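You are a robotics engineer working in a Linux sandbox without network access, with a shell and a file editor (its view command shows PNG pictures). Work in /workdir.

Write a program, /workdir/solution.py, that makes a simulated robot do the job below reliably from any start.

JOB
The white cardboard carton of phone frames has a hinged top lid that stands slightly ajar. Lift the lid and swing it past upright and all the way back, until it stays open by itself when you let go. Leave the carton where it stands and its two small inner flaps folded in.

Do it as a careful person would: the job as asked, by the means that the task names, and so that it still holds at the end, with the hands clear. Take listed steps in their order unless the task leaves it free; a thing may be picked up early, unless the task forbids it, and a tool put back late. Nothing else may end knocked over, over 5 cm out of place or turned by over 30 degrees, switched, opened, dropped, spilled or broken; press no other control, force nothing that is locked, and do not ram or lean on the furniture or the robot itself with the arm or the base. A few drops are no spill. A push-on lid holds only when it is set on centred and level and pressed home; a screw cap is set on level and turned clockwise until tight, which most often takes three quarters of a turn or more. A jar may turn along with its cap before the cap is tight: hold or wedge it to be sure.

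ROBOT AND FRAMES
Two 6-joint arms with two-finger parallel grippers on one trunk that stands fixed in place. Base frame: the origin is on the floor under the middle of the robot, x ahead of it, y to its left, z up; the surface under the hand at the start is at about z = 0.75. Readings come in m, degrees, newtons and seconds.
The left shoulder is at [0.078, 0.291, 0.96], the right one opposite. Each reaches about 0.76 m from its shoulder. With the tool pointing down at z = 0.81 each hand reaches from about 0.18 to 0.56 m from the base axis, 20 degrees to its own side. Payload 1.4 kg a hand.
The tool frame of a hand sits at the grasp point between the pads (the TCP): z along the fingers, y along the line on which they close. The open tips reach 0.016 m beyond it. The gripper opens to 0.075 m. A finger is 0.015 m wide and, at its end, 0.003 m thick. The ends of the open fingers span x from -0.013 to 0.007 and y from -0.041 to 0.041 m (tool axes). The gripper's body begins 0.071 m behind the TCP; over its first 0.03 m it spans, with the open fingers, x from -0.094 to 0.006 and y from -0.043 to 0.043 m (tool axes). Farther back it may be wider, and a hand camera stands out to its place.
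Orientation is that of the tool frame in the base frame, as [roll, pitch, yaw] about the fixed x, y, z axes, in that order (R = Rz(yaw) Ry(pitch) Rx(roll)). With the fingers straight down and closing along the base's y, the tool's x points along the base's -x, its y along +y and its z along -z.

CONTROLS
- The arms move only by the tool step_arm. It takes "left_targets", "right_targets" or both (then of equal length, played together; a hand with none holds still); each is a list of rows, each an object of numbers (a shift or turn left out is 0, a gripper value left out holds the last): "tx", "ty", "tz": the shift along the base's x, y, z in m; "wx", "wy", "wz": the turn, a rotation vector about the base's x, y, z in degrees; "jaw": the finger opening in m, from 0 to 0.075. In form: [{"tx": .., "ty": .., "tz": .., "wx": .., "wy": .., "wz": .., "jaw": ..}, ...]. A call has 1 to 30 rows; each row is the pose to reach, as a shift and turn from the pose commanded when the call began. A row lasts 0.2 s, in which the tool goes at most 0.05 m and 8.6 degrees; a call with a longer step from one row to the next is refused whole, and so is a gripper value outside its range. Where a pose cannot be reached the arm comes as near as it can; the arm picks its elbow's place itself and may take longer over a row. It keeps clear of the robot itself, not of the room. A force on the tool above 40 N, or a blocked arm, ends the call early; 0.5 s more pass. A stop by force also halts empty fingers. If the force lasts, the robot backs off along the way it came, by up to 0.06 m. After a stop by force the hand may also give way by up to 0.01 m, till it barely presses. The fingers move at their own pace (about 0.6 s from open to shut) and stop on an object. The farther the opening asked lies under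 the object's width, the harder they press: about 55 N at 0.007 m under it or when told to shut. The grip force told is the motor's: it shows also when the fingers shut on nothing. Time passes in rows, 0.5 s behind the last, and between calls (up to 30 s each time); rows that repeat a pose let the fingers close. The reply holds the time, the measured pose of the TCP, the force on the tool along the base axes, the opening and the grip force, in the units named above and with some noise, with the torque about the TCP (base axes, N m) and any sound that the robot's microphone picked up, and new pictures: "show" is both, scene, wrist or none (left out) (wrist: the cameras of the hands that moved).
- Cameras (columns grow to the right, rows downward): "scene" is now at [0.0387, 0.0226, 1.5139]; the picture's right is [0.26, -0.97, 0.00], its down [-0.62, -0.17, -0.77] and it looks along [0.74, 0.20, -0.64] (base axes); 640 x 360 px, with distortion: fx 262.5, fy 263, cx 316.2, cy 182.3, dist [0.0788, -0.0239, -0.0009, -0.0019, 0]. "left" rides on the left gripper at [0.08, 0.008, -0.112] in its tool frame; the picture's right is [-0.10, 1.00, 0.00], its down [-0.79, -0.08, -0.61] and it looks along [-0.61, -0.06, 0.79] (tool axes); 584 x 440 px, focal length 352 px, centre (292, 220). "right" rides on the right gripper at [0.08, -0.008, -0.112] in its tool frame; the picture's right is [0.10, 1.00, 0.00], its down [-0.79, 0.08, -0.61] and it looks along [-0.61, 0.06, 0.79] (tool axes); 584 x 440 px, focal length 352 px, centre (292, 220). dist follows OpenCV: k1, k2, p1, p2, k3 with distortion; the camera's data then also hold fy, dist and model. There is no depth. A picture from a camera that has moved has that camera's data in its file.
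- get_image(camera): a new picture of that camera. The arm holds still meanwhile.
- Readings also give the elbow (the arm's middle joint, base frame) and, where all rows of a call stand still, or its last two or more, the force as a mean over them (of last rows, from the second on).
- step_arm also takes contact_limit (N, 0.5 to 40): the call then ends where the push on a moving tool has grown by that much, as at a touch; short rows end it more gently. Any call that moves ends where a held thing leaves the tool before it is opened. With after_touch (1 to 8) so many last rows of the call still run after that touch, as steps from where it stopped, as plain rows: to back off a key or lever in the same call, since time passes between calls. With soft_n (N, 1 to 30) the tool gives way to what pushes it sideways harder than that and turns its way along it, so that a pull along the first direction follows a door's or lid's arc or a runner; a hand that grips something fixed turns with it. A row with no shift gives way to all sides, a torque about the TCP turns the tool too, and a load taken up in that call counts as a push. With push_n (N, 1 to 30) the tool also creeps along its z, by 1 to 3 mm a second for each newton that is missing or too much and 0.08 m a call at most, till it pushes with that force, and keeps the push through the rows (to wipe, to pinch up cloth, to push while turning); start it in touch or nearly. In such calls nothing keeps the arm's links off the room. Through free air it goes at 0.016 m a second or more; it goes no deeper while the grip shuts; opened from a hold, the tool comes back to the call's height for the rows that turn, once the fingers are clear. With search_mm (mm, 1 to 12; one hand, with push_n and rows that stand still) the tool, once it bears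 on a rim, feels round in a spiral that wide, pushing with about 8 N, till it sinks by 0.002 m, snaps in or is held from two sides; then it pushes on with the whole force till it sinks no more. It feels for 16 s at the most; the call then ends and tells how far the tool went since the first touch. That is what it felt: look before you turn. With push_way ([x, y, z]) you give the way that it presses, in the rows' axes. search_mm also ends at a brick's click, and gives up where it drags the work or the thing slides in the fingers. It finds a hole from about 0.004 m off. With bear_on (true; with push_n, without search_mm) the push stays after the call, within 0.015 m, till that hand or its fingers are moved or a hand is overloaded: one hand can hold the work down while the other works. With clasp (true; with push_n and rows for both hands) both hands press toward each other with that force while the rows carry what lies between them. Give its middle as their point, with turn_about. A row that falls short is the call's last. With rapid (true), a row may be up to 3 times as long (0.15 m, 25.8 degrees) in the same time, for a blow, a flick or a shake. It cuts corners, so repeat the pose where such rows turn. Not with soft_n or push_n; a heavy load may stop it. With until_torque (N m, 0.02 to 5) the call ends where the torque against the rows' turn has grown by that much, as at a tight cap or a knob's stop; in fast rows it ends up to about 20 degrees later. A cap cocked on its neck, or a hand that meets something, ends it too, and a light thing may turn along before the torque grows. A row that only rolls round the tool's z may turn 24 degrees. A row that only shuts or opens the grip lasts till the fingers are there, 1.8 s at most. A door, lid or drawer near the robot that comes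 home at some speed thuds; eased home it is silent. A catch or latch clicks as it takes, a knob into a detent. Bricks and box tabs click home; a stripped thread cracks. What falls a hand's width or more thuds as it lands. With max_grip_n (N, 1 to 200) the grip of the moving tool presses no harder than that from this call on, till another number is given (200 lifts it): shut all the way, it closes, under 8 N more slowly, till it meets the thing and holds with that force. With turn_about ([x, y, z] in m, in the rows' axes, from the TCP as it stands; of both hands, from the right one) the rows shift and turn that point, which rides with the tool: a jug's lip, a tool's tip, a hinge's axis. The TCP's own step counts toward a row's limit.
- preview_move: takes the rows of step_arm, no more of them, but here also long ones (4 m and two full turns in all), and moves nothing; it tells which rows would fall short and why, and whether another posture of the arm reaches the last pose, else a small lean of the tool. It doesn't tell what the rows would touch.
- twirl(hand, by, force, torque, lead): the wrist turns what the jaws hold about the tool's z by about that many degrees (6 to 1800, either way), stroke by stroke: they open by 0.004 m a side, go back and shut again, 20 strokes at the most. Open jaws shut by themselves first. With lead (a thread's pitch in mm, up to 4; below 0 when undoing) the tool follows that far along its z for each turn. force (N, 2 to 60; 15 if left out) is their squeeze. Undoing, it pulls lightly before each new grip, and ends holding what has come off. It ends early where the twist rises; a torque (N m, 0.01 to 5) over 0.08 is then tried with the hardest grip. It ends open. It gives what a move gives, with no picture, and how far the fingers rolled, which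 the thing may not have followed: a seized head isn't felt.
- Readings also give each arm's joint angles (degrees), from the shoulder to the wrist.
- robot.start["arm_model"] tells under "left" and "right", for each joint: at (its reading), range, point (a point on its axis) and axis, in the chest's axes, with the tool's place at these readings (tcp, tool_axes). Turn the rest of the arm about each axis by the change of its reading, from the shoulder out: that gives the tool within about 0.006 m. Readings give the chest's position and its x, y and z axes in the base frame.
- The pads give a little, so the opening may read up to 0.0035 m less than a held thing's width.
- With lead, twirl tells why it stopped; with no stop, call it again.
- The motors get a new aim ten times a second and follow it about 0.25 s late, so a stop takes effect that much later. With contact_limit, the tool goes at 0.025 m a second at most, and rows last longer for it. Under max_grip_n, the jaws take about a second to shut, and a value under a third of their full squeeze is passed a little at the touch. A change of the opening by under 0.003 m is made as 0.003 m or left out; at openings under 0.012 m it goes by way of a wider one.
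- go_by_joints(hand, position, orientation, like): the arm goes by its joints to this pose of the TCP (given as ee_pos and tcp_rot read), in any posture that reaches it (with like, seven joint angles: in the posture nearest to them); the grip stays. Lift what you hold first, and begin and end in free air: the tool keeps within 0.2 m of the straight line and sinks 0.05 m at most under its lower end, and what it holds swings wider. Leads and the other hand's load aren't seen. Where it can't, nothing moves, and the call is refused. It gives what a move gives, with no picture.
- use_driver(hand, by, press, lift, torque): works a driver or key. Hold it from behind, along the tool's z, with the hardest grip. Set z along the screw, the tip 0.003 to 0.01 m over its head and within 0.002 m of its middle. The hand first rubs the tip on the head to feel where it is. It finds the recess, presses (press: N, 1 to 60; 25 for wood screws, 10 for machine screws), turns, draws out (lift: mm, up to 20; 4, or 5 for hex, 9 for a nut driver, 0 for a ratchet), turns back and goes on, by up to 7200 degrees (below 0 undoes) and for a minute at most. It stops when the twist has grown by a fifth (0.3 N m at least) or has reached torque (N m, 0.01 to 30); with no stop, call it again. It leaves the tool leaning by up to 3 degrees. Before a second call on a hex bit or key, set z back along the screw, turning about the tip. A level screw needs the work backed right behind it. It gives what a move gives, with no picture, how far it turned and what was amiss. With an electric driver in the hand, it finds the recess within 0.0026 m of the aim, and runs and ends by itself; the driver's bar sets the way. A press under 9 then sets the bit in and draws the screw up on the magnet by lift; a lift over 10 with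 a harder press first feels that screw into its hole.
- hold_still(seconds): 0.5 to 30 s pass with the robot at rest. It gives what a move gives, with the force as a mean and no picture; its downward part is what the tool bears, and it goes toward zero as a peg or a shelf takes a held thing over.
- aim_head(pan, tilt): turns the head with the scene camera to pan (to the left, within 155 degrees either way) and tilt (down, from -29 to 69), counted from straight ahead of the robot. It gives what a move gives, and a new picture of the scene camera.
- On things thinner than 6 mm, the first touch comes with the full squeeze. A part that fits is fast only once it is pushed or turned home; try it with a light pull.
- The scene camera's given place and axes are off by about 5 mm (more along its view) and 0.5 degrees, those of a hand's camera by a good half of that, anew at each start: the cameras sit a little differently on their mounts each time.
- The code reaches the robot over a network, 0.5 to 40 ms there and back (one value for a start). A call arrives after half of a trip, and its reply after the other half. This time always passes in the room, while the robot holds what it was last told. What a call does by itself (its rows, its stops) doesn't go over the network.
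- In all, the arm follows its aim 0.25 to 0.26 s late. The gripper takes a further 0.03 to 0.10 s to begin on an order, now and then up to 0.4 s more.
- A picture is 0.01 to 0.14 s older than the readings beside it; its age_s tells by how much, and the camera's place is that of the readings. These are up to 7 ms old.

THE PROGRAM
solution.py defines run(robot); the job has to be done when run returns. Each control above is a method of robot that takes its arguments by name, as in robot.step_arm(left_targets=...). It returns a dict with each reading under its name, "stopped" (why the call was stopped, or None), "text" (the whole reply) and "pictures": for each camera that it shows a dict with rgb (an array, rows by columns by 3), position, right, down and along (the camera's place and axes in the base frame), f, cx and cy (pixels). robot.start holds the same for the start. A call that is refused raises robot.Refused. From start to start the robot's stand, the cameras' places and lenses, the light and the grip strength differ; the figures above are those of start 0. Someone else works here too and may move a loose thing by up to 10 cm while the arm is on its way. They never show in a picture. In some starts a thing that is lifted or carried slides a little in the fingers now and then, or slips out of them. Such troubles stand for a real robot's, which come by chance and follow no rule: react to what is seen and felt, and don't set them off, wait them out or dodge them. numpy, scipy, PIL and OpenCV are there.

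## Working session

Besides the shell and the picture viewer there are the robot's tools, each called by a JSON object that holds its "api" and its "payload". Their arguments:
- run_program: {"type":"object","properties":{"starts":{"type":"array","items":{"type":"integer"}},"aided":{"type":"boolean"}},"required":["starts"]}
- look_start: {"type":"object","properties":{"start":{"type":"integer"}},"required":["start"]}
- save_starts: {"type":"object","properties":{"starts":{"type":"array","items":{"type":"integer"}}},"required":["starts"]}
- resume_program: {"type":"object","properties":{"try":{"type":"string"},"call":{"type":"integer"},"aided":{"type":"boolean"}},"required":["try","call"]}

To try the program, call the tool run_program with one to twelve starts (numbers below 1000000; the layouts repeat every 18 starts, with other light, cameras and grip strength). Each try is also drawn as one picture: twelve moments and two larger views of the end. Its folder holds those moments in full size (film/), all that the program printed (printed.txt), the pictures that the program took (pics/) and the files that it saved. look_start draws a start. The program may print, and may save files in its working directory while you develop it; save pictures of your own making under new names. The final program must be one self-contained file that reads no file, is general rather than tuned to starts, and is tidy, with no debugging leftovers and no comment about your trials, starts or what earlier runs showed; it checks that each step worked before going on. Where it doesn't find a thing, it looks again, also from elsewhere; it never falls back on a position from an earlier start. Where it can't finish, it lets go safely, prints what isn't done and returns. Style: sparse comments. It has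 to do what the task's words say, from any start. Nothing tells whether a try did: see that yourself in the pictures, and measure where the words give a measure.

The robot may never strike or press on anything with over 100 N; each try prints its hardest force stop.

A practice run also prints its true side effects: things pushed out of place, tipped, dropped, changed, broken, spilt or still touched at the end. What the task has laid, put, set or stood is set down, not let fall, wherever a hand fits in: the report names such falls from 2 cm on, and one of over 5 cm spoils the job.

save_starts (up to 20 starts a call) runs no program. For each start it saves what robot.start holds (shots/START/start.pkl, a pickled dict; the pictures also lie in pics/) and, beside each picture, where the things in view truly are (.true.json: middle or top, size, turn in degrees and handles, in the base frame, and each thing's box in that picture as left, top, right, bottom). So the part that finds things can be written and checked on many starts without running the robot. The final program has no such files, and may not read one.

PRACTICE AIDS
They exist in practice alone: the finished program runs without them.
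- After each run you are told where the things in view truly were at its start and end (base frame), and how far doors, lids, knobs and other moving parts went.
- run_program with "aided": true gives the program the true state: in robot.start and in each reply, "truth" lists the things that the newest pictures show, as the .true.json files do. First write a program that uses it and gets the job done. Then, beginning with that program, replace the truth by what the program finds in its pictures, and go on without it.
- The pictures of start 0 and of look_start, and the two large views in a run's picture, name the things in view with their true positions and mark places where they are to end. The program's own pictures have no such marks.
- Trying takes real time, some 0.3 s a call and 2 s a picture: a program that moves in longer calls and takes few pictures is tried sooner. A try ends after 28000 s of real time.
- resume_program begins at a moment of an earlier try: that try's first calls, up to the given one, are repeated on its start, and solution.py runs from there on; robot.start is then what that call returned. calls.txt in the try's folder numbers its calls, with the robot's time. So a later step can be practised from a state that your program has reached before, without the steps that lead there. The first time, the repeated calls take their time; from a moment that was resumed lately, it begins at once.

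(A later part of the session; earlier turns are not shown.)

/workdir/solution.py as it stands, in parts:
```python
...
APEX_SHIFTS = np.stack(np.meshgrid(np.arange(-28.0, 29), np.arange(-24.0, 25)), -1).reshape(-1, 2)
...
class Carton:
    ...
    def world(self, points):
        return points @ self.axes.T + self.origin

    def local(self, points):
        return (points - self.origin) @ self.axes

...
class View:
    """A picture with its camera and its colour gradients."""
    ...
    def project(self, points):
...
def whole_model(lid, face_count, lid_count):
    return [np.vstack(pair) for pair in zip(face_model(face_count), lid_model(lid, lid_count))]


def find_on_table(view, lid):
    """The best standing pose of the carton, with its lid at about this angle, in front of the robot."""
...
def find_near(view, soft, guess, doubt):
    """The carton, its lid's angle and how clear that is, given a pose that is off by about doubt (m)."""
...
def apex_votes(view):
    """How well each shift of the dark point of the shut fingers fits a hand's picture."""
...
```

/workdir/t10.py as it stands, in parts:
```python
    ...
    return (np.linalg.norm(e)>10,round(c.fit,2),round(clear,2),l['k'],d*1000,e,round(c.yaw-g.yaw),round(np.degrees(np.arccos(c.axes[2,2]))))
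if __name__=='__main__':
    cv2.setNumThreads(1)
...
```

{"api": "run_program", "payload": {"starts": [100,101,102,103,104,105,106,107,108,109,110,111], "aided": false}}

```text
start 100: the program ran to its end; ended at 61 s after 37 calls; force stops 0; side effects: none; picture: runs/012_start100/film.png
truly, at the start (base frame, m): carton lid middle [0.671, 0.095, 0.852], turned to 18.0 degrees (shut 0.0, open 200.0); charging board middle [0.614, -0.216, 0.755], turned -90.0 degrees; SIM tray middle [0.637, -0.32, 0.755], turned -20.0 degrees; charging board middle [0.612, -0.195, 0.751], turned 110.0 degrees; charging board middle [0.628, -0.23, 0.751], turned 174.0 degrees; charging board middle [0.638, -0.251, 0.752], turned -74.0 degrees; charging board middle [0.629, -0.216, 0.753], turned -125.0 degrees; charging board middle [0.642, -0.242, 0.757], turned -1.0 degrees; SIM tray middle [0.649, -0.317, 0.755], turned -20.0 degrees; torn flex connector middle [0.647, -0.245, 0.759], turned 27.0 degrees; charging board middle [0.643, -0.237, 0.756], turned 149.0 degrees; SIM tray middle [0.65, -0.332, 0.753], turned -18.0 degrees; charging board middle [0.614, -0.164, 0.753], turned -57.0 degrees; charging board middle [0.625, -0.18, 0.757], turned 137.0 degrees; SIM tray middle [0.644, -0.205, 0.757], turned -109.0 degrees; charging board middle [0.664, -0.266, 0.755], turned -123.0 degrees
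truly, at the end (base frame, m): carton lid middle [0.669, 0.002, 0.82], turned to 199.8 degrees (shut 0.0, open 200.0); front carton flap middle [0.615, 0.093, 0.836], turned to -0.0 degrees (shut 0.0, open 190.0); clear bracket dish middle [0.66, 0.192, 0.763], turned -90.0 degrees; sleeved phone frame middle [0.671, 0.131, 0.792], turned -91.0 degrees; sleeved phone frame middle [0.671, 0.125, 0.792], turned -91.0 degrees; sleeved phone frame middle [0.672, 0.119, 0.792], turned -91.0 degrees; sleeved phone frame middle [0.672, 0.112, 0.792], turned -91.0 degrees; sleeved phone frame middle [0.672, 0.106, 0.794], turned -91.0 degrees; sleeved phone frame middle [0.67, 0.1, 0.791], turned -91.0 degrees; sleeved phone frame middle [0.67, 0.093, 0.794], turned -91.0 degrees; tweezer leg middle [0.719, 0.269, 0.817], turned to -0.0 degrees (shut 0.0, open 3.0); tweezers middle [0.719, 0.268, 0.81], turned -159.0 degrees; sleeved phone frame middle [0.67, 0.087, 0.791], turned -91.0 degrees; sleeved phone frame middle [0.669, 0.081, 0.794], turned -91.0 degrees; white carton middle [0.671, 0.093, 0.792], turned -91.0 degrees; sleeved phone frame middle [0.67, 0.075, 0.791], turned -91.0 degrees
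truly, parts that move: carton lid turns from 0 (shut) to 200 (open) degrees: 18 at the start, 18 to 199.8 on the way, 199.8 at the end; front carton flap turns from 0 (shut) to 190 (open) degrees: -0 at the start, -0 to -0 on the way, -0 at the end; tweezer leg turns from 0 (shut) to 3 (open) degrees: -0 at the start, -0 to -0 on the way, -0 at the end; back carton flap turns from 0 (shut) to 190 (open) degrees: -0 at the start, -0 to -0 on the way, -0 at the end
The lid stays open at 200 degrees.

start 101: the program ran to its end; ended at 62 s after 37 calls; force stops 0; side effects: none; picture: runs/012_start101/film.png
truly, at the start (base frame, m): carton lid middle [0.671, 0.045, 0.852], turned to 18.0 degrees (shut 0.0, open 200.0); front carton flap middle [0.615, 0.043, 0.836], turned to -0.0 degrees (shut 0.0, open 190.0); SIM tray middle [0.593, -0.136, 0.751], turned -30.0 degrees; SIM tray middle [0.605, -0.167, 0.755], turned -20.0 degrees
truly, at the end (base frame, m): carton lid middle [0.669, -0.048, 0.82], turned to 200.0 degrees (shut 0.0, open 200.0); front carton flap middle [0.615, 0.043, 0.836], turned to -0.0 degrees (shut 0.0, open 190.0); clear bracket dish middle [0.66, 0.142, 0.763], turned -90.0 degrees; tweezers middle [0.719, 0.218, 0.81], turned -159.0 degrees; tweezer leg middle [0.719, 0.218, 0.817], turned to -0.0 degrees (shut 0.0, open 3.0); sleeved phone frame middle [0.671, 0.081, 0.792], turned -91.0 degrees; sleeved phone frame middle [0.671, 0.075, 0.792], turned -91.0 degrees; sleeved phone frame middle [0.672, 0.068, 0.792], turned -91.0 degrees; cracked phone middle [0.65, 0.372, 0.757], turned -98.0 degrees; sleeved phone frame middle [0.672, 0.062, 0.792], turned -91.0 degrees; sleeved phone frame middle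 [0.672, 0.056, 0.794], turned -91.0 degrees; sleeved phone frame middle [0.67, 0.05, 0.791], turned -91.0 degrees; sleeved phone frame middle [0.67, 0.043, 0.794], turned -91.0 degrees; sleeved phone frame middle [0.67, 0.037, 0.791], turned -91.0 degrees; sleeved phone frame middle [0.669, 0.031, 0.794], turned -91.0 degrees; white carton middle [0.671, 0.043, 0.792], turned -91.0 degrees
truly, parts that move: carton lid turns from 0 (shut) to 200 (open) degrees: 18 at the start, 18 to 200 on the way, 200 at the end; front carton flap turns from 0 (shut) to 190 (open) degrees: -0 at the start, -0 to -0 on the way, -0 at the end; tweezer leg turns from 0 (shut) to 3 (open) degrees: -0 at the start, -0 to -0 on the way, -0 at the end; back carton flap turns from 0 (shut) to 190 (open) degrees: -0 at the start, -0 to -0 on the way, -0 at the end
The lid stays open at 200 degrees.

start 102: the program ran to its end; ended at 61 s after 36 calls; force stops 0; side effects: none; picture: runs/012_start102/film.png
truly, at the start (base frame, m): carton lid middle [0.671, 0.045, 0.852], turned to 18.0 degrees (shut 0.0, open 200.0); front carton flap middle [0.615, 0.043, 0.836], turned to -0.0 degrees (shut 0.0, open 190.0); SIM tray middle [0.593, -0.136, 0.751], turned -30.0 degrees
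truly, at the end (base frame, m): carton lid middle [0.669, -0.048, 0.82], turned to 200.0 degrees (shut 0.0, open 200.0); front carton flap middle [0.615, 0.043, 0.836], turned to -0.0 degrees (shut 0.0, open 190.0); clear bracket dish middle [0.66, 0.142, 0.763], turned -90.0 degrees; tweezer leg middle [0.719, 0.218, 0.817], turned to -0.0 degrees (shut 0.0, open 3.0); tweezers middle [0.719, 0.218, 0.81], turned -159.0 degrees; sleeved phone frame middle [0.671, 0.081, 0.792], turned -91.0 degrees; sleeved phone frame middle [0.671, 0.075, 0.792], turned -91.0 degrees; sleeved phone frame middle [0.672, 0.069, 0.792], turned -91.0 degrees; cracked phone middle [0.65, 0.372, 0.757], turned -98.0 degrees; sleeved phone frame middle [0.672, 0.062, 0.792], turned -91.0 degrees; sleeved phone frame middle [0.672, 0.056, 0.794], turned -91.0 degrees; sleeved phone frame middle [0.67, 0.05, 0.791], turned -91.0 degrees; sleeved phone frame middle [0.67, 0.043, 0.794], turned -91.0 degrees; sleeved phone frame middle [0.67, 0.037, 0.791], turned -91.0 degrees; sleeved phone frame middle [0.669, 0.031, 0.794], turned -91.0 degrees; white carton middle [0.671, 0.043, 0.792], turned -91.0 degrees
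truly, parts that move: carton lid turns from 0 (shut) to 200 (open) degrees: 18 at the start, 18 to 200 on the way, 200 at the end; front carton flap turns from 0 (shut) to 190 (open) degrees: -0 at the start, -0 to -0 on the way, -0 at the end; tweezer leg turns from 0 (shut) to 3 (open) degrees: -0 at the start, -0 to -0 on the way, -0 at the end; back carton flap turns from 0 (shut) to 190 (open) degrees: -0 at the start, -0 to -0 on the way, -0 at the end
The lid stays open at 201 degrees.

start 103: the program ran to its end; ended at 63 s after 37 calls; force stops 0; side effects: none; picture: runs/012_start103/film.png
truly, at the start (base frame, m): carton lid middle [0.671, 0.045, 0.852], turned to 18.0 degrees (shut 0.0, open 200.0); front carton flap middle [0.615, 0.043, 0.836], turned to -0.0 degrees (shut 0.0, open 190.0); SIM tray middle [0.593, -0.136, 0.751], turned -30.0 degrees; SIM tray middle [0.605, -0.167, 0.755], turned -20.0 degrees
truly, at the end (base frame, m): carton lid middle [0.669, -0.048, 0.82], turned to 200.0 degrees (shut 0.0, open 200.0); front carton flap middle [0.615, 0.043, 0.836], turned to -0.0 degrees (shut 0.0, open 190.0); clear bracket dish middle [0.66, 0.142, 0.763], turned -90.0 degrees; tweezer leg middle [0.719, 0.218, 0.817], turned to -0.0 degrees (shut 0.0, open 3.0); tweezers middle [0.719, 0.218, 0.81], turned -159.0 degrees; sleeved phone frame middle [0.671, 0.081, 0.792], turned -91.0 degrees; sleeved phone frame middle [0.671, 0.075, 0.792], turned -91.0 degrees; sleeved phone frame middle [0.672, 0.069, 0.792], turned -91.0 degrees; cracked phone middle [0.65, 0.372, 0.757], turned -98.0 degrees; sleeved phone frame middle [0.672, 0.062, 0.792], turned -91.0 degrees; sleeved phone frame middle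 [0.672, 0.056, 0.794], turned -91.0 degrees; sleeved phone frame middle [0.67, 0.05, 0.791], turned -91.0 degrees; sleeved phone frame middle [0.67, 0.043, 0.794], turned -91.0 degrees; sleeved phone frame middle [0.671, 0.037, 0.791], turned -91.0 degrees; sleeved phone frame middle [0.67, 0.031, 0.794], turned -91.0 degrees; white carton middle [0.671, 0.043, 0.792], turned -91.0 degrees
truly, parts that move: carton lid turns from 0 (shut) to 200 (open) degrees: 18 at the start, 18 to 200 on the way, 200 at the end; front carton flap turns from 0 (shut) to 190 (open) degrees: -0 at the start, -0 to -0 on the way, -0 at the end; tweezer leg turns from 0 (shut) to 3 (open) degrees: -0 at the start, -0 to -0 on the way, -0 at the end; back carton flap turns from 0 (shut) to 190 (open) degrees: -0 at the start, -0 to -0 on the way, -0 at the end
The lid stays open at 200 degrees.

start 104: the program ran to its end; ended at 63 s after 37 calls; force stops 0; side effects: none; picture: runs/012_start104/film.png
truly, at the start (base frame, m): carton lid middle [0.671, 0.045, 0.852], turned to 18.0 degrees (shut 0.0, open 200.0); front carton flap middle [0.615, 0.043, 0.836], turned to -0.0 degrees (shut 0.0, open 190.0); SIM tray middle [0.593, -0.136, 0.751], turned -30.0 degrees; SIM tray middle [0.605, -0.167, 0.755], turned -20.0 degrees; charging board middle [0.605, -0.179, 0.754], turned -70.0 degrees
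truly, at the end (base frame, m): carton lid middle [0.669, -0.048, 0.82], turned to 200.0 degrees (shut 0.0, open 200.0); front carton flap middle [0.615, 0.043, 0.836], turned to -0.0 degrees (shut 0.0, open 190.0); clear bracket dish middle [0.66, 0.142, 0.763], turned -90.0 degrees; tweezers middle [0.719, 0.218, 0.81], turned -159.0 degrees; tweezer leg middle [0.719, 0.218, 0.817], turned to -0.0 degrees (shut 0.0, open 3.0); sleeved phone frame middle [0.671, 0.081, 0.792], turned -91.0 degrees; sleeved phone frame middle [0.671, 0.075, 0.792], turned -91.0 degrees; sleeved phone frame middle [0.672, 0.069, 0.792], turned -91.0 degrees; sleeved phone frame middle [0.672, 0.062, 0.792], turned -91.0 degrees; cracked phone middle [0.65, 0.372, 0.757], turned -98.0 degrees; sleeved phone frame middle [0.672, 0.056, 0.794], turned -91.0 degrees; sleeved phone frame middle [0.67, 0.05, 0.791], turned -91.0 degrees; sleeved phone frame middle [0.67, 0.043, 0.794], turned -91.0 degrees; sleeved phone frame middle [0.67, 0.037, 0.791], turned -91.0 degrees; sleeved phone frame middle [0.669, 0.031, 0.794], turned -91.0 degrees; white carton middle [0.671, 0.043, 0.792], turned -91.0 degrees
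truly, parts that move: carton lid turns from 0 (shut) to 200 (open) degrees: 18 at the start, 18 to 200 on the way, 200 at the end; front carton flap turns from 0 (shut) to 190 (open) degrees: -0 at the start, -0 to -0 on the way, -0 at the end; tweezer leg turns from 0 (shut) to 3 (open) degrees: -0 at the start, -0 to -0 on the way, -0 at the end; tweezer leg turns from 0 (shut) to 3 (open) degrees: -0 at the start, -0 to -0 on the way, -0 at the end; tweezer leg turns from 0 (shut) to 3 (open) degrees: -0 at the start, -0 to -0 on the way, -0 at the end; back carton flap turns from 0 (shut) to 190 (open) degrees: -0 at the start, -0 to -0 on the way, -0 at the end
The lid stays open at 200 degrees.

start 105: the program ran to its end; ended at 64 s after 37 calls; force stops 0; side effects: none; picture: runs/012_start105/film.png
truly, at the start (base frame, m): carton lid middle [0.671, 0.045, 0.852], turned to 18.0 degrees (shut 0.0, open 200.0); SIM tray middle [0.593, -0.136, 0.751], turned -30.0 degrees; SIM tray middle [0.605, -0.167, 0.755], turned -20.0 degrees; charging board middle [0.605, -0.179, 0.754], turned -70.0 degrees; shield can middle [0.608, -0.196, 0.757], turned -140.0 degrees; front carton flap middle [0.615, 0.043, 0.836], turned to -0.0 degrees (shut 0.0, open 190.0); charging board middle [0.614, -0.214, 0.753], turned -57.0 degrees; charging board middle [0.619, -0.194, 0.753], turned -91.0 degrees; charging board middle [0.612, -0.245, 0.751], turned 110.0 degrees; charging board middle [0.614, -0.266, 0.755], turned -90.0 degrees; charging board middle [0.625, -0.23, 0.757], turned 137.0 degrees; SIM tray middle [0.635, -0.168, 0.755], turned 10.0 degrees; SIM tray middle [0.637, -0.207, 0.756], turned -95.0 degrees; SIM tray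 middle [0.642, -0.185, 0.753], turned -47.0 degrees; SIM tray middle [0.644, -0.13, 0.751], turned -50.0 degrees; charging board middle [0.629, -0.266, 0.753], turned -125.0 degrees
truly, at the end (base frame, m): carton lid middle [0.669, -0.048, 0.82], turned to 200.0 degrees (shut 0.0, open 200.0); front carton flap middle [0.615, 0.043, 0.836], turned to -0.0 degrees (shut 0.0, open 190.0); clear bracket dish middle [0.66, 0.142, 0.763], turned -90.0 degrees; tweezer leg middle [0.719, 0.218, 0.817], turned to -0.0 degrees (shut 0.0, open 3.0); tweezers middle [0.719, 0.218, 0.81], turned -159.0 degrees; sleeved phone frame middle [0.671, 0.081, 0.792], turned -91.0 degrees; sleeved phone frame middle [0.671, 0.075, 0.792], turned -91.0 degrees; sleeved phone frame middle [0.672, 0.069, 0.792], turned -91.0 degrees; cracked phone middle [0.65, 0.372, 0.757], turned -98.0 degrees; sleeved phone frame middle [0.672, 0.062, 0.792], turned -91.0 degrees; sleeved phone frame middle [0.672, 0.056, 0.794], turned -91.0 degrees; sleeved phone frame middle [0.67, 0.05, 0.791], turned -91.0 degrees; sleeved phone frame middle [0.67, 0.043, 0.794], turned -91.0 degrees; sleeved phone frame middle [0.67, 0.037, 0.791], turned -91.0 degrees; sleeved phone frame middle [0.669, 0.031, 0.794], turned -91.0 degrees; white carton middle [0.671, 0.043, 0.792], turned -91.0 degrees
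truly, parts that move: carton lid turns from 0 (shut) to 200 (open) degrees: 18 at the start, 18 to 200 on the way, 200 at the end; front carton flap turns from 0 (shut) to 190 (open) degrees: -0 at the start, -0 to -0 on the way, -0 at the end; tweezer leg turns from 0 (shut) to 3 (open) degrees: -0 at the start, -0 to -0 on the way, -0 at the end; back carton flap turns from 0 (shut) to 190 (open) degrees: -0 at the start, -0 to -0 on the way, -0 at the end
The lid stays open at 200 degrees.

start 106: the program ran to its end; ended at 64 s after 37 calls; force stops 0; side effects: none; picture: runs/012_start106/film.png
truly, at the start (base frame, m): carton lid middle [0.671, 0.045, 0.852], turned to 18.0 degrees (shut 0.0, open 200.0); front carton flap middle [0.615, 0.043, 0.836], turned to -0.0 degrees (shut 0.0, open 190.0); SIM tray middle [0.593, -0.136, 0.751], turned -30.0 degrees; SIM tray middle [0.605, -0.167, 0.755], turned -20.0 degrees
truly, at the end (base frame, m): carton lid middle [0.669, -0.048, 0.82], turned to 199.9 degrees (shut 0.0, open 200.0); front carton flap middle [0.615, 0.043, 0.836], turned to -0.0 degrees (shut 0.0, open 190.0); clear bracket dish middle [0.66, 0.142, 0.763], turned -90.0 degrees; tweezer leg middle [0.719, 0.218, 0.817], turned to -0.0 degrees (shut 0.0, open 3.0); tweezers middle [0.719, 0.218, 0.81], turned -159.0 degrees; sleeved phone frame middle [0.671, 0.081, 0.792], turned -91.0 degrees; sleeved phone frame middle [0.671, 0.075, 0.792], turned -91.0 degrees; sleeved phone frame middle [0.672, 0.068, 0.792], turned -91.0 degrees; sleeved phone frame middle [0.672, 0.062, 0.792], turned -91.0 degrees; cracked phone middle [0.65, 0.372, 0.757], turned -98.0 degrees; sleeved phone frame middle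 [0.672, 0.056, 0.794], turned -91.0 degrees; sleeved phone frame middle [0.67, 0.05, 0.791], turned -91.0 degrees; sleeved phone frame middle [0.67, 0.043, 0.794], turned -91.0 degrees; sleeved phone frame middle [0.67, 0.037, 0.791], turned -91.0 degrees; sleeved phone frame middle [0.669, 0.031, 0.794], turned -91.0 degrees; white carton middle [0.671, 0.043, 0.792], turned -91.0 degrees
truly, parts that move: carton lid turns from 0 (shut) to 200 (open) degrees: 18 at the start, 18 to 199.9 on the way, 199.9 at the end; front carton flap turns from 0 (shut) to 190 (open) degrees: -0 at the start, -0 to -0 on the way, -0 at the end; tweezer leg turns from 0 (shut) to 3 (open) degrees: -0 at the start, -0 to -0 on the way, -0 at the end; tweezer leg turns from 0 (shut) to 3 (open) degrees: -0 at the start, -0 to -0 on the way, -0 at the end; tweezer leg turns from 0 (shut) to 3 (open) degrees: -0 at the start, -0 to -0 on the way, -0 at the end; back carton flap turns from 0 (shut) to 190 (open) degrees: -0 at the start, -0 to -0 on the way, -0 at the end
The lid stays open at 201 degrees.

start 107: the program ran to its end; ended at 77 s after 45 calls; force stops 0; side effects: none; picture: runs/012_start107/film.png
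truly, at the start (base frame, m): carton lid middle [0.671, 0.045, 0.852], turned to 18.0 degrees (shut 0.0, open 200.0); front carton flap middle [0.615, 0.043, 0.836], turned to -0.0 degrees (shut 0.0, open 190.0); SIM tray middle [0.593, -0.136, 0.751], turned -30.0 degrees; SIM tray middle [0.605, -0.167, 0.755], turned -20.0 degrees
truly, at the end (base frame, m): carton lid middle [0.669, -0.048, 0.82], turned to 200.0 degrees (shut 0.0, open 200.0); front carton flap middle [0.614, 0.043, 0.836], turned to -0.0 degrees (shut 0.0, open 190.0); clear bracket dish middle [0.66, 0.142, 0.763], turned -90.0 degrees; tweezer leg middle [0.719, 0.218, 0.817], turned to -0.0 degrees (shut 0.0, open 3.0); tweezers middle [0.719, 0.218, 0.81], turned -159.0 degrees; sleeved phone frame middle [0.671, 0.081, 0.792], turned -91.0 degrees; sleeved phone frame middle [0.671, 0.075, 0.792], turned -91.0 degrees; sleeved phone frame middle [0.671, 0.069, 0.792], turned -91.0 degrees; cracked phone middle [0.65, 0.372, 0.757], turned -98.0 degrees; sleeved phone frame middle [0.672, 0.062, 0.792], turned -91.0 degrees; sleeved phone frame middle [0.672, 0.056, 0.794], turned -91.0 degrees; sleeved phone frame middle [0.67, 0.05, 0.791], turned -91.0 degrees; sleeved phone frame middle [0.67, 0.043, 0.794], turned -91.0 degrees; sleeved phone frame middle [0.67, 0.037, 0.791], turned -91.0 degrees; sleeved phone frame middle [0.669, 0.031, 0.794], turned -91.0 degrees; white carton middle [0.671, 0.043, 0.792], turned -91.0 degrees
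truly, parts that move: carton lid turns from 0 (shut) to 200 (open) degrees: 18 at the start, 18 to 200 on the way, 200 at the end; front carton flap turns from 0 (shut) to 190 (open) degrees: -0 at the start, -0 to -0 on the way, -0 at the end; tweezer leg turns from 0 (shut) to 3 (open) degrees: -0 at the start, -0 to -0 on the way, -0 at the end; back carton flap turns from 0 (shut) to 190 (open) degrees: -0 at the start, -0 to -0 on the way, -0 at the end; tweezer leg turns from 0 (shut) to 3 (open) degrees: -0 at the start, -0 to -0 on the way, -0 at the end; tweezer leg turns from 0 (shut) to 3 (open) degrees: -0 at the start, -0 to -0 on the way, -0 at the end
Backing off: the lid is not to be made out.
The lid stays open at 200 degrees.

start 108: the program ran to its end; ended at 63 s after 37 calls; force stops 0; side effects: none; picture: runs/012_start108/film.png
truly, at the start (base frame, m): carton lid middle [0.621, 0.095, 0.852], turned to 18.0 degrees (shut 0.0, open 200.0); front carton flap middle [0.565, 0.093, 0.836], turned to -0.0 degrees (shut 0.0, open 190.0); SIM tray middle [0.543, -0.086, 0.751], turned -30.0 degrees; SIM tray middle [0.555, -0.117, 0.755], turned -20.0 degrees; charging board middle [0.555, -0.129, 0.754], turned -70.0 degrees; shield can middle [0.558, -0.146, 0.757], turned -140.0 degrees; sleeved phone frame middle [0.621, 0.131, 0.792], turned -91.0 degrees; charging board middle [0.564, -0.164, 0.753], turned -57.0 degrees; charging board middle [0.569, -0.144, 0.753], turned -91.0 degrees; charging board middle [0.562, -0.195, 0.751], turned 110.0 degrees; clear bracket dish middle [0.61, 0.192, 0.763], turned -90.0 degrees; charging board middle [0.564, -0.216, 0.755], turned -90.0 degrees; charging board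 middle [0.575, -0.18, 0.757], turned 137.0 degrees; SIM tray middle [0.585, -0.118, 0.755], turned 10.0 degrees; white carton middle [0.621, 0.093, 0.792], turned -91.0 degrees; SIM tray middle [0.587, -0.157, 0.756], turned -95.0 degrees
truly, at the end (base frame, m): carton lid middle [0.619, 0.002, 0.82], turned to 200.0 degrees (shut 0.0, open 200.0); front carton flap middle [0.565, 0.093, 0.836], turned to -0.0 degrees (shut 0.0, open 190.0); sleeved phone frame middle [0.621, 0.131, 0.792], turned -91.0 degrees; clear bracket dish middle [0.61, 0.192, 0.763], turned -90.0 degrees; sleeved phone frame middle [0.621, 0.125, 0.792], turned -91.0 degrees; sleeved phone frame middle [0.622, 0.119, 0.792], turned -91.0 degrees; sleeved phone frame middle [0.622, 0.112, 0.792], turned -91.0 degrees; tweezer leg middle [0.669, 0.268, 0.817], turned to -0.0 degrees (shut 0.0, open 3.0); sleeved phone frame middle [0.622, 0.106, 0.794], turned -91.0 degrees; tweezers middle [0.669, 0.268, 0.81], turned -159.0 degrees; sleeved phone frame middle [0.62, 0.1, 0.791], turned -91.0 degrees; sleeved phone frame middle [0.62, 0.093, 0.794], turned -91.0 degrees; sleeved phone frame middle [0.62, 0.087, 0.791], turned -91.0 degrees; sleeved phone frame middle [0.619, 0.081, 0.794], turned -91.0 degrees; white carton middle [0.621, 0.093, 0.792], turned -91.0 degrees; sleeved phone frame middle [0.62, 0.074, 0.791], turned -91.0 degrees
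truly, parts that move: carton lid turns from 0 (shut) to 200 (open) degrees: 18 at the start, 18 to 200 on the way, 200 at the end; front carton flap turns from 0 (shut) to 190 (open) degrees: -0 at the start, -0 to -0 on the way, -0 at the end; tweezer leg turns from 0 (shut) to 3 (open) degrees: -0 at the start, -0 to -0 on the way, -0 at the end; back carton flap turns from 0 (shut) to 190 (open) degrees: -0 at the start, -0 to -0 on the way, -0 at the end
The lid stays open at 200 degrees.

start 109: the program ran to its end; ended at 63 s after 37 calls; force stops 0; side effects: none; picture: runs/012_start109/film.png
truly, at the start (base frame, m): carton lid middle [0.671, 0.095, 0.852], turned to 18.0 degrees (shut 0.0, open 200.0); charging board middle [0.614, -0.216, 0.755], turned -90.0 degrees; SIM tray middle [0.637, -0.32, 0.755], turned -20.0 degrees; charging board middle [0.612, -0.195, 0.751], turned 110.0 degrees; charging board middle [0.628, -0.23, 0.751], turned 174.0 degrees; charging board middle [0.638, -0.251, 0.752], turned -74.0 degrees; charging board middle [0.629, -0.216, 0.753], turned -125.0 degrees; charging board middle [0.642, -0.242, 0.757], turned -1.0 degrees; side key middle [0.629, -0.394, 0.753], turned -16.0 degrees; SIM tray middle [0.649, -0.317, 0.755], turned -20.0 degrees; torn flex connector middle [0.647, -0.245, 0.759], turned 27.0 degrees; charging board middle [0.643, -0.237, 0.756], turned 149.0 degrees; antenna strip middle [0.635, -0.391, 0.753], turned -15.0 degrees; SIM tray middle [0.65, -0.332, 0.753], turned -18.0 degrees; charging board middle [0.614, -0.164, 0.753], turned -57.0 degrees; charging board middle [0.625, -0.18, 0.757], turned 137.0 degrees
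truly, at the end (base frame, m): carton lid middle [0.67, 0.002, 0.82], turned to 200.0 degrees (shut 0.0, open 200.0); front carton flap middle [0.615, 0.093, 0.836], turned to -0.0 degrees (shut 0.0, open 190.0); clear bracket dish middle [0.66, 0.192, 0.763], turned -90.0 degrees; sleeved phone frame middle [0.671, 0.131, 0.792], turned -91.0 degrees; sleeved phone frame middle [0.671, 0.125, 0.792], turned -91.0 degrees; sleeved phone frame middle [0.672, 0.119, 0.792], turned -91.0 degrees; sleeved phone frame middle [0.672, 0.112, 0.792], turned -91.0 degrees; sleeved phone frame middle [0.672, 0.106, 0.794], turned -91.0 degrees; sleeved phone frame middle [0.67, 0.1, 0.791], turned -91.0 degrees; sleeved phone frame middle [0.67, 0.093, 0.794], turned -91.0 degrees; sleeved phone frame middle [0.671, 0.087, 0.791], turned -91.0 degrees; sleeved phone frame middle [0.67, 0.081, 0.794], turned -91.0 degrees; tweezer leg middle [0.719, 0.269, 0.817], turned to -0.0 degrees (shut 0.0, open 3.0); tweezers middle [0.719, 0.268, 0.81], turned -159.0 degrees; white carton middle [0.671, 0.093, 0.792], turned -91.0 degrees; sleeved phone frame middle [0.67, 0.074, 0.791], turned -91.0 degrees
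truly, parts that move: carton lid turns from 0 (shut) to 200 (open) degrees: 18 at the start, 18 to 200 on the way, 200 at the end; front carton flap turns from 0 (shut) to 190 (open) degrees: -0 at the start, -0 to -0 on the way, -0 at the end; tweezer leg turns from 0 (shut) to 3 (open) degrees: -0 at the start, -0 to -0 on the way, -0 at the end; back carton flap turns from 0 (shut) to 190 (open) degrees: -0 at the start, -0 to -0 on the way, -0 at the end
The lid stays open at 200 degrees.

start 110: the program ran to its end; ended at 62 s after 37 calls; force stops 0; side effects: none; picture: runs/012_start110/film.png
truly, at the start (base frame, m): carton lid middle [0.671, 0.045, 0.852], turned to 18.0 degrees (shut 0.0, open 200.0); front carton flap middle [0.615, 0.043, 0.836], turned to -0.0 degrees (shut 0.0, open 190.0); SIM tray middle [0.593, -0.136, 0.751], turned -30.0 degrees; SIM tray middle [0.605, -0.167, 0.755], turned -20.0 degrees
truly, at the end (base frame, m): carton lid middle [0.669, -0.048, 0.82], turned to 200.0 degrees (shut 0.0, open 200.0); front carton flap middle [0.615, 0.043, 0.836], turned to -0.0 degrees (shut 0.0, open 190.0); clear bracket dish middle [0.66, 0.142, 0.763], turned -90.0 degrees; tweezer leg middle [0.719, 0.218, 0.817], turned to -0.0 degrees (shut 0.0, open 3.0); tweezers middle [0.719, 0.218, 0.81], turned -159.0 degrees; sleeved phone frame middle [0.671, 0.081, 0.792], turned -91.0 degrees; sleeved phone frame middle [0.671, 0.075, 0.792], turned -91.0 degrees; cracked phone middle [0.65, 0.372, 0.757], turned -98.0 degrees; sleeved phone frame middle [0.672, 0.069, 0.792], turned -91.0 degrees; sleeved phone frame middle [0.672, 0.062, 0.792], turned -91.0 degrees; sleeved phone frame middle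 [0.672, 0.056, 0.794], turned -91.0 degrees; sleeved phone frame middle [0.67, 0.05, 0.791], turned -91.0 degrees; sleeved phone frame middle [0.67, 0.043, 0.794], turned -91.0 degrees; sleeved phone frame middle [0.67, 0.037, 0.791], turned -91.0 degrees; sleeved phone frame middle [0.669, 0.031, 0.794], turned -91.0 degrees; white carton middle [0.671, 0.043, 0.792], turned -91.0 degrees
truly, parts that move: carton lid turns from 0 (shut) to 200 (open) degrees: 18 at the start, 18 to 200 on the way, 200 at the end; front carton flap turns from 0 (shut) to 190 (open) degrees: -0 at the start, -0 to -0 on the way, -0 at the end; tweezer leg turns from 0 (shut) to 3 (open) degrees: -0 at the start, -0 to -0 on the way, -0 at the end; tweezer leg turns from 0 (shut) to 3 (open) degrees: -0 at the start, -0 to -0 on the way, -0 at the end; tweezer leg turns from 0 (shut) to 3 (open) degrees: -0 at the start, -0 to -0 on the way, -0 at the end; back carton flap turns from 0 (shut) to 190 (open) degrees: -0 at the start, -0 to -0 on the way, -0 at the end
The lid stays open at 201 degrees.

start 111: the program ran to its end; ended at 60 s after 37 calls; force stops 0; side effects: none; picture: runs/012_start111/film.png
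truly, at the start (base frame, m): carton lid middle [0.621, 0.095, 0.852], turned to 18.0 degrees (shut 0.0, open 200.0); side key middle [0.571, -0.335, 0.753], turned -77.0 degrees; charging board middle [0.564, -0.216, 0.755], turned -90.0 degrees; SIM tray middle [0.587, -0.32, 0.755], turned -20.0 degrees; charging board middle [0.578, -0.23, 0.751], turned 174.0 degrees; charging board middle [0.588, -0.251, 0.752], turned -74.0 degrees; charging board middle [0.562, -0.195, 0.751], turned 110.0 degrees; charging board middle [0.592, -0.242, 0.757], turned -1.0 degrees; charging board middle [0.579, -0.216, 0.753], turned -125.0 degrees; SIM tray middle [0.599, -0.317, 0.755], turned -20.0 degrees; torn flex connector middle [0.597, -0.245, 0.759], turned 27.0 degrees; charging board middle [0.593, -0.237, 0.756], turned 149.0 degrees; SIM tray middle [0.6, -0.332, 0.753], turned -18.0 degrees; charging board middle [0.575, -0.18, 0.757], turned 137.0 degrees; charging board middle [0.564, -0.164, 0.753], turned -57.0 degrees; SIM tray middle [0.594, -0.205, 0.757], turned -109.0 degrees
truly, at the end (base frame, m): carton lid middle [0.619, 0.002, 0.82], turned to 199.6 degrees (shut 0.0, open 200.0); front carton flap middle [0.565, 0.093, 0.836], turned to -0.0 degrees (shut 0.0, open 190.0); clear bracket dish middle [0.61, 0.192, 0.763], turned -90.0 degrees; sleeved phone frame middle [0.621, 0.131, 0.792], turned -91.0 degrees; sleeved phone frame middle [0.621, 0.125, 0.792], turned -91.0 degrees; sleeved phone frame middle [0.622, 0.119, 0.792], turned -91.0 degrees; sleeved phone frame middle [0.622, 0.112, 0.792], turned -91.0 degrees; sleeved phone frame middle [0.622, 0.106, 0.794], turned -91.0 degrees; tweezer leg middle [0.669, 0.269, 0.817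], turned to -0.0 degrees (shut 0.0, open 3.0); tweezers middle [0.669, 0.268, 0.81], turned -159.0 degrees; sleeved phone frame middle [0.62, 0.1, 0.791], turned -91.0 degrees; sleeved phone frame middle [0.62, 0.093, 0.794], turned -91.0 degrees; sleeved phone frame middle [0.62, 0.087, 0.791], turned -91.0 degrees; sleeved phone frame middle [0.619, 0.081, 0.794], turned -91.0 degrees; white carton middle [0.621, 0.093, 0.792], turned -91.0 degrees; sleeved phone frame middle [0.62, 0.075, 0.791], turned -91.0 degrees
truly, parts that move: carton lid turns from 0 (shut) to 200 (open) degrees: 18 at the start, 18 to 199.6 on the way, 199.6 at the end; front carton flap turns from 0 (shut) to 190 (open) degrees: -0 at the start, -0 to -0 on the way, -0 at the end; tweezer leg turns from 0 (shut) to 3 (open) degrees: -0 at the start, -0 to -0 on the way, -0 at the end; back carton flap turns from 0 (shut) to 190 (open) degrees: -0 at the start, -0 to -0 on the way, -0 at the end
The lid stays open at 200 degrees.
```

View /workdir/runs/012_start107/film.png

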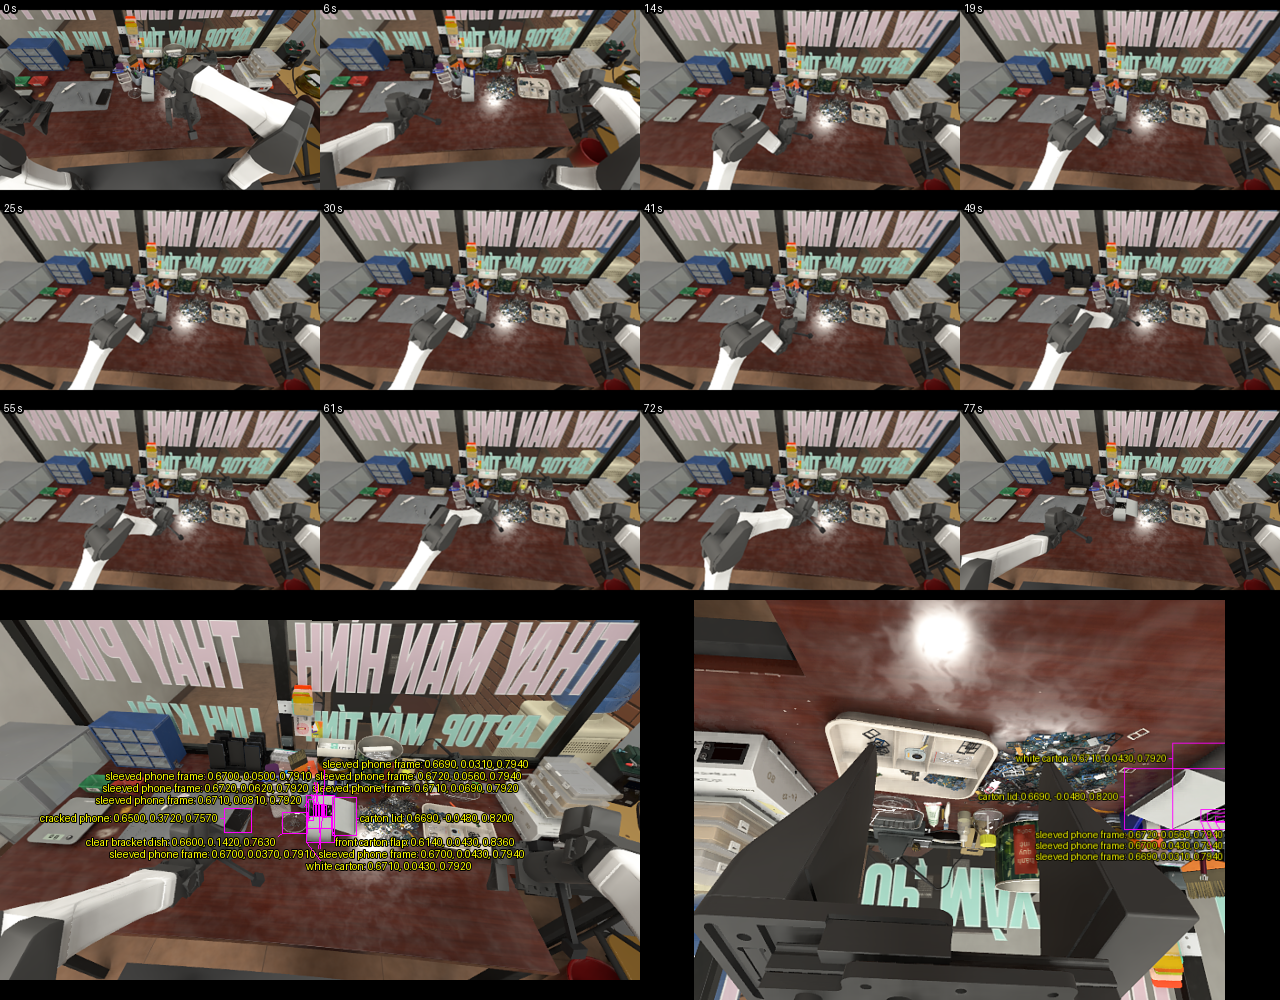

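```bash
cd /workdir && ls runs/012_start107 runs/012_start107/pics && cut -c1-170 runs/012_start107/calls.txt && cat looks.py | head -60 && cat mont.py
```

```text
runs/012_start107:
calls.txt
film
film.png
pics
printed.txt
solution.py

runs/012_start107/pics:
000_left.json
000_left.png
000_right.json
000_right.png
000_scene.json
000_scene.png
004_scene.json
004_scene.png
006_left.json
006_left.png
009_left.json
009_left.png
014_left.json
014_left.png
022_left.json
022_left.png
025_left.json
025_left.png
030_left.json
030_left.png
033_left.json
033_left.png
042_left.json
042_left.png
051_left.json
051_left.png
056_left.json
056_left.png
1 2.4 s step_arm
2 5.7 s step_arm
3 6.8 s aim_head
4 10.7 s step_arm
5 10.7 s get_image
6 14.0 s step_arm
7 14.0 s get_image
8 17.3 s step_arm
9 18.4 s step_arm
10 19.4 s step_arm
11 19.4 s get_image
12 21.8 s step_arm
13 22.7 s step_arm
14 23.6 s step_arm
15 24.5 s step_arm
16 25.4 s step_arm
17 26.4 s step_arm
18 26.4 s get_image
19 29.5 s step_arm
20 29.5 s get_image
21 34.6 s step_arm
22 35.5 s step_arm
23 37.4 s step_arm
24 37.4 s get_image
25 41.0 s step_arm
26 41.0 s get_image
27 44.2 s step_arm
28 45.5 s step_arm
29 48.7 s step_arm
30 50.8 s step_arm
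31 52.9 s step_arm
32 55.0 s step_arm
33 55.0 s get_image
34 59.2 s step_arm
35 60.9 s step_arm
36 62.0 s step_arm
37 63.2 s step_arm
38 64.1 s step_arm
39 66.2 s step_arm
40 66.2 s get_image
41 70.0 s step_arm
42 72.5 s hold_still
43 73.6 s step_arm
44 73.6 s get_image
45 77.3 s step_arm
import pickle,glob,numpy as np,cv2
from scipy.spatial.transform import Rotation as Rot
def looks(pats=('008','009')):
    out=[]
    for d in sorted(sum((glob.glob(f'/workdir/runs/{p}_*') for p in pats),[])):
        L=pickle.load(open(d+'/log.pkl','rb')); true=None; k=0
        for i,(n,rep) in enumerate(L):
            if n=='note':
                if rep['tag']=='look':
                    out.append(dict(run=d.split('/')[-1],i=i,k=k,pic=pic,tip=tip,true=true,**rep)); k+=1
                continue
            for t in rep.get('truth') or []:
                if t['name']=='carton lid': true=t['now']
            if 'left' in (rep.get('pictures') or {}): pic=rep['pictures']['left']
            if 'left_ee_pos' in rep:
                tip=np.array(rep['left_ee_pos'])+Rot.from_euler('xyz',rep['left_tcp_rot'],degrees=True).as_matrix()@[0,0,.015]
    return out
def views(V,l):
    view,soft=V.View(l['pic'],1.0),V.View(l['pic'],2.5,2.0)
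    hidden=cv2.fillPoly(np.zeros(view.shown.shape,np.uint8),[V.GRIPPER_OUTLINE],1)
    view.shown=soft.shown=1-cv2.dilate(hidden,np.ones((15,33),np.uint8)).astype(np.float32)
    view.position=soft.position=l['pos']
    return view,soft
import cv2,numpy as np,glob,sys
fs=[f for d in sys.argv[1:] for f in sorted(glob.glob(d+'/fit*.jpg'))]
ims=[cv2.resize(np.ascontiguousarray(np.rot90(cv2.imread(f)[:360],-1)),None,fx=.7,fy=.7,interpolation=cv2.INTER_AREA) for f in fs]
n=6
while len(ims)%n: ims.append(ims[0]*0)
cv2.imwrite('pics/z.png',np.vstack([np.hstack(ims[i:i+n]) for i in range(0,len(ims),n)]))
```

```bash
cd /workdir && python - <<'E'
import cv2,numpy as np,glob
fs=sorted(glob.glob('runs/012_start107/pics/*_left.png'))[1:]
ims=[]
for f in fs:
    im=cv2.resize(np.ascontiguousarray(np.rot90(cv2.imread(f)[:360],-1)),None,fx=.8,fy=.8,interpolation=cv2.INTER_AREA)
    cv2.putText(im,f.split('/')[-1][:3],(5,20),0,.7,(0,255,255),2); ims.append(im)
n=5
while len(ims)%n: ims.append(ims[0]*0)
cv2.imwrite('pics/z107.png',np.vstack([np.hstack(ims[i:i+n]) for i in range(0,len(ims),n)]))
E
```

```text
(no output)
```

View /workdir/pics/z107.png

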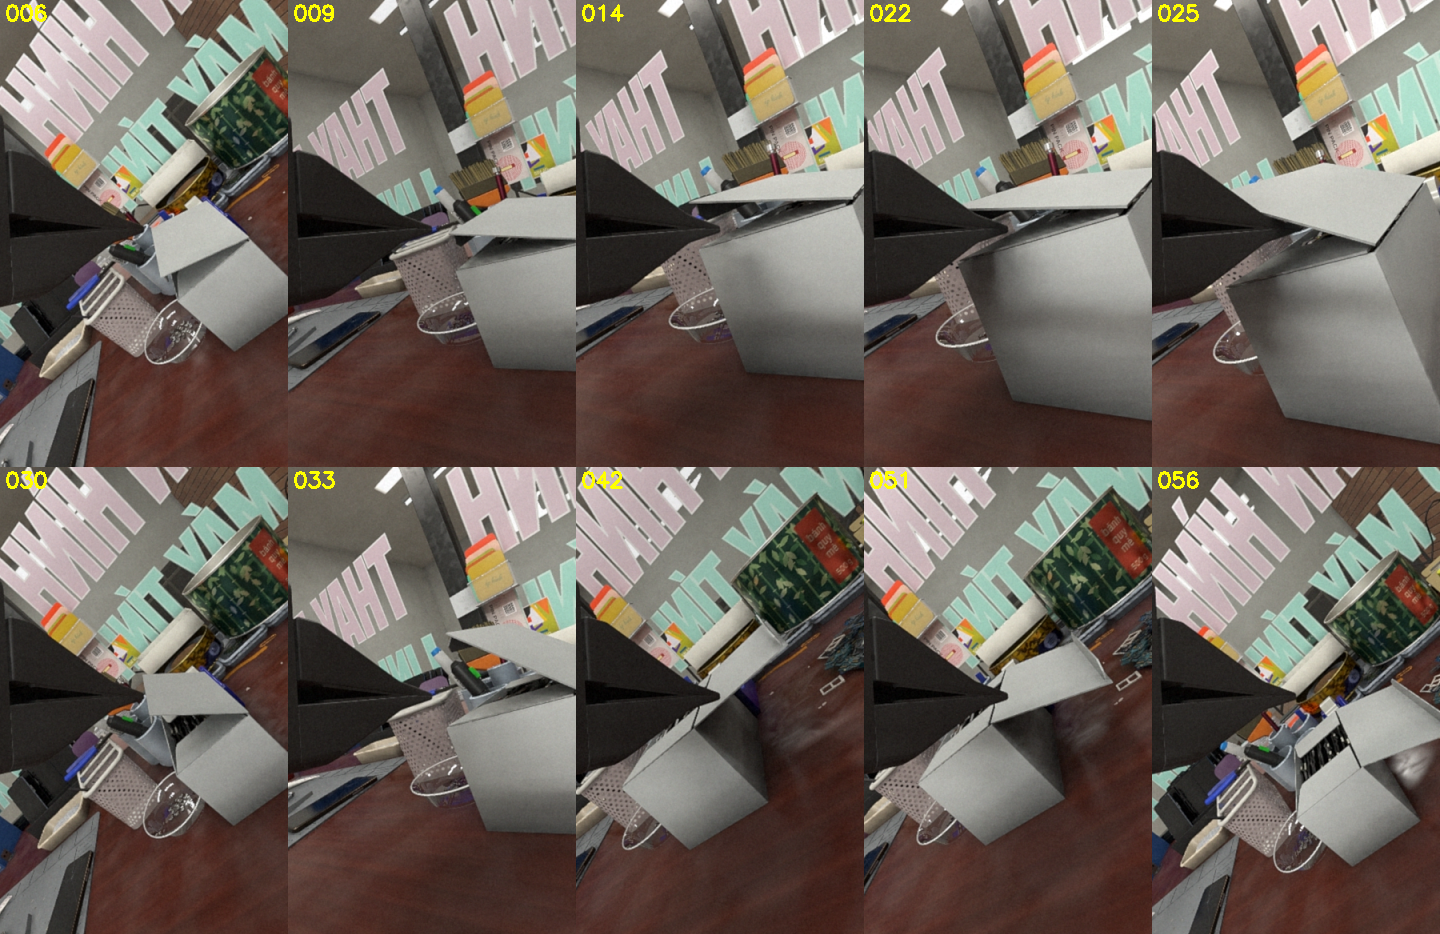

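```bash
cd /workdir && cat runs/012_start107/pics/025_left.json && echo && cat > t12.py <<'E'
import sys,glob,json,numpy as np,cv2
import solution as V
from scipy.spatial.transform import Rotation as Rot
def load(f):
    p=json.load(open(f[:-4]+'.json')); p['rgb']=cv2.imread(f)[...,::-1].copy(); return p
def views(p,votes):
    view,soft=V.View(p,1.0),V.View(p,2.5,2.0)
    hidden=cv2.fillPoly(np.zeros(view.shown.shape,np.uint8),[V.GRIPPER_OUTLINE],1)
    view.shown=soft.shown=1-cv2.dilate(hidden,np.ones((15,33),np.uint8)).astype(np.float32)
    votes+=V.apex_votes(view)
    shift=(V.APEX_SHIFTS[votes.argmax()]/view.focal*V.APEX_DEPTH)@view.axes[:2]
    view.position=soft.position=view.position-shift
    return view,soft
def tip_of(p):
    # tool pose from nominal camera mount
    C=Rot.from_matrix(np.array([[-0.10,1.00,0.00],[-0.79,-0.08,-0.61],[-0.61,-0.06,0.79]])).as_matrix()
    A=Rot.from_matrix([p['right'],p['down'],p['along']]).as_matrix()
    R=A.T@C
    return np.array(p['position'])+R@(V.TIP-np.array([0.08,0.008,-0.112]))
def replay(d,draw=None):
    sc=load(sorted(glob.glob(d+'/pics/*_scene.png'))[1])
    c=V.find_on_table(V.View(sc,0.6),18.)
    votes=np.zeros(len(V.APEX_SHIFTS)); out=[]
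    fs=sorted(glob.glob(d+'/pics/*_left.png'))[1:]
    doubts=[.015,.01,.007,.007,.007]+[.015]*20
    for f,db in zip(fs,doubts):
        p=load(f); view,soft=views(p,votes)
        seen,lid,clear=V.find_near(view,soft,c,db)
        tip=tip_of(p)
        out.append((f[-12:-9],seen.fit,lid,clear,seen.local(tip)))
        if draw:
            im=p['rgb'][...,::-1].copy()
            pts=V.whole_model(lid,20,16)
            for q in view.project(seen.world(pts[0])): cv2.circle(im,tuple(np.int32(q)),1,(0,0,255),-1)
            for q in view.project(seen.world(pts[2])): cv2.circle(im,tuple(np.int32(q)),2,(0,255,0),-1)
            cv2.imwrite(f'{draw}_{f[-12:-9]}.png',np.rot90(im,-1))
        c=V.Carton(tip-c.axes@seen.local(tip),c.axes)
    return out
if __name__=='__main__':
    for r in replay(sys.argv[1],'pics/r'): print(r[0],'fit %.2f lid %.1f clear %.2f'%r[1:4],np.round(r[4]*1000))
E
python t12.py runs/012_start107
```

```text
{"position": [0.4823, -0.0315, 0.873], "right": [-0.2733, 0.2928, -0.9163], "down": [-0.5212, 0.7556, 0.3969], "along": [0.8085, 0.586, -0.0539], "f": 352.1, "cx": 292.0, "cy": 220.0, "age_s": 0.033}
006 fit 0.72 lid 17.4 clear 0.74 [-105.   43.  105.]
009 fit 0.61 lid 18.3 clear 0.75 [-69.  57.  45.]
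014 fit 0.57 lid 18.5 clear 0.68 [-18.  63.  11.]
022 fit 0.61 lid 18.5 clear 0.69 [11. 63.  9.]
025 fit 0.66 lid 87.5 clear 0.14 [18. 46. 18.]
030 fit 0.67 lid 43.8 clear 0.70 [-100.   36.  110.]
033 fit 0.58 lid 44.5 clear 0.62 [-58.  60.  32.]
042 fit 0.63 lid 178.5 clear 0.57 [-49. -42.  20.]
051 fit 0.70 lid 201.0 clear 0.66 [-47. -35.  20.]
056 fit 0.64 lid 200.5 clear 0.71 [-99. -24. 118.]
```

View /workdir/pics/r_025.png

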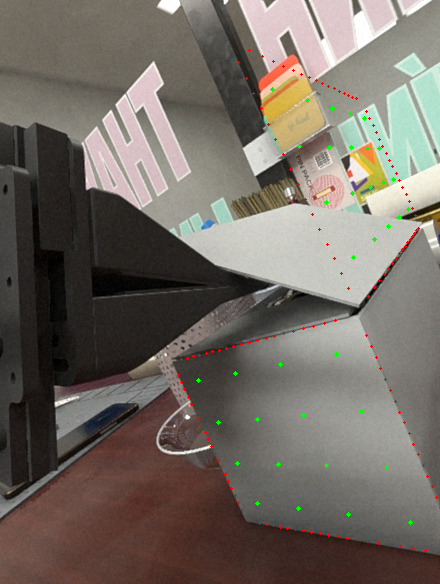

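```bash
cd /workdir && cat t10.py; nproc; ls runs | tr '\n' ' '; cp solution.py solution_012.py
```

```text
from looks import *
import vis_new as V, sys, time
from multiprocessing import Pool
np.set_printoptions(precision=0,suppress=True,linewidth=200)
Ls=[l for l in looks(('009',)) if l['k'] in (0,1,2,5)]
def work(n):
    l=Ls[n%len(Ls)]; view,soft=views(V,l); g=V.Carton(**l['carton'])
    rng=np.random.default_rng(n); a=rng.uniform(0,6.28); d=rng.uniform(.025,.1)*np.array([np.cos(a),np.sin(a),0])
    g=V.Carton(g.origin+d,g.axes)
    old=V.Carton(**l['seen']); doubt=0.015 if old.local(l['tip'])[2]>0.07 else 0.01
    c,lid,clear=V.find_near(view,soft,g,doubt)
    e=(c.local(l['tip'])-old.local(l['tip']))*1000
    return (np.linalg.norm(e)>10,round(c.fit,2),round(clear,2),l['k'],d*1000,e,round(c.yaw-g.yaw),round(np.degrees(np.arccos(c.axes[2,2]))))
if __name__=='__main__':
    cv2.setNumThreads(1)
    with Pool(2) as p: R=p.map(work,range(len(Ls)*8))
    print('right',sum(not r[0] for r in R),[ (int(np.linalg.norm(r[4]))) for r in R if not r[0]])
    for r in sorted([r for r in R if r[0]],key=lambda r:-r[1])[:14]: print(*r)
    print(max(r[2] for r in R if r[0]))
2
002_start1 003_start0 004_start0 005_start0 006_start1 006_start11 006_start14 006_start16 006_start2 006_start3 007_start0 007_start1 008_start16 008_start2 008_start3 009_start16 009_start3 009_start4 009_start5 010_start10 010_start12 010_start6 010_start7 010_start8 010_start9 011_start0 011_start1 011_start10 011_start13 011_start15 011_start17 012_start100 012_start101 012_start102 012_start103 012_start104 012_start105 012_start106 012_start107 012_start108 012_start109 012_start110 012_start111 
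```

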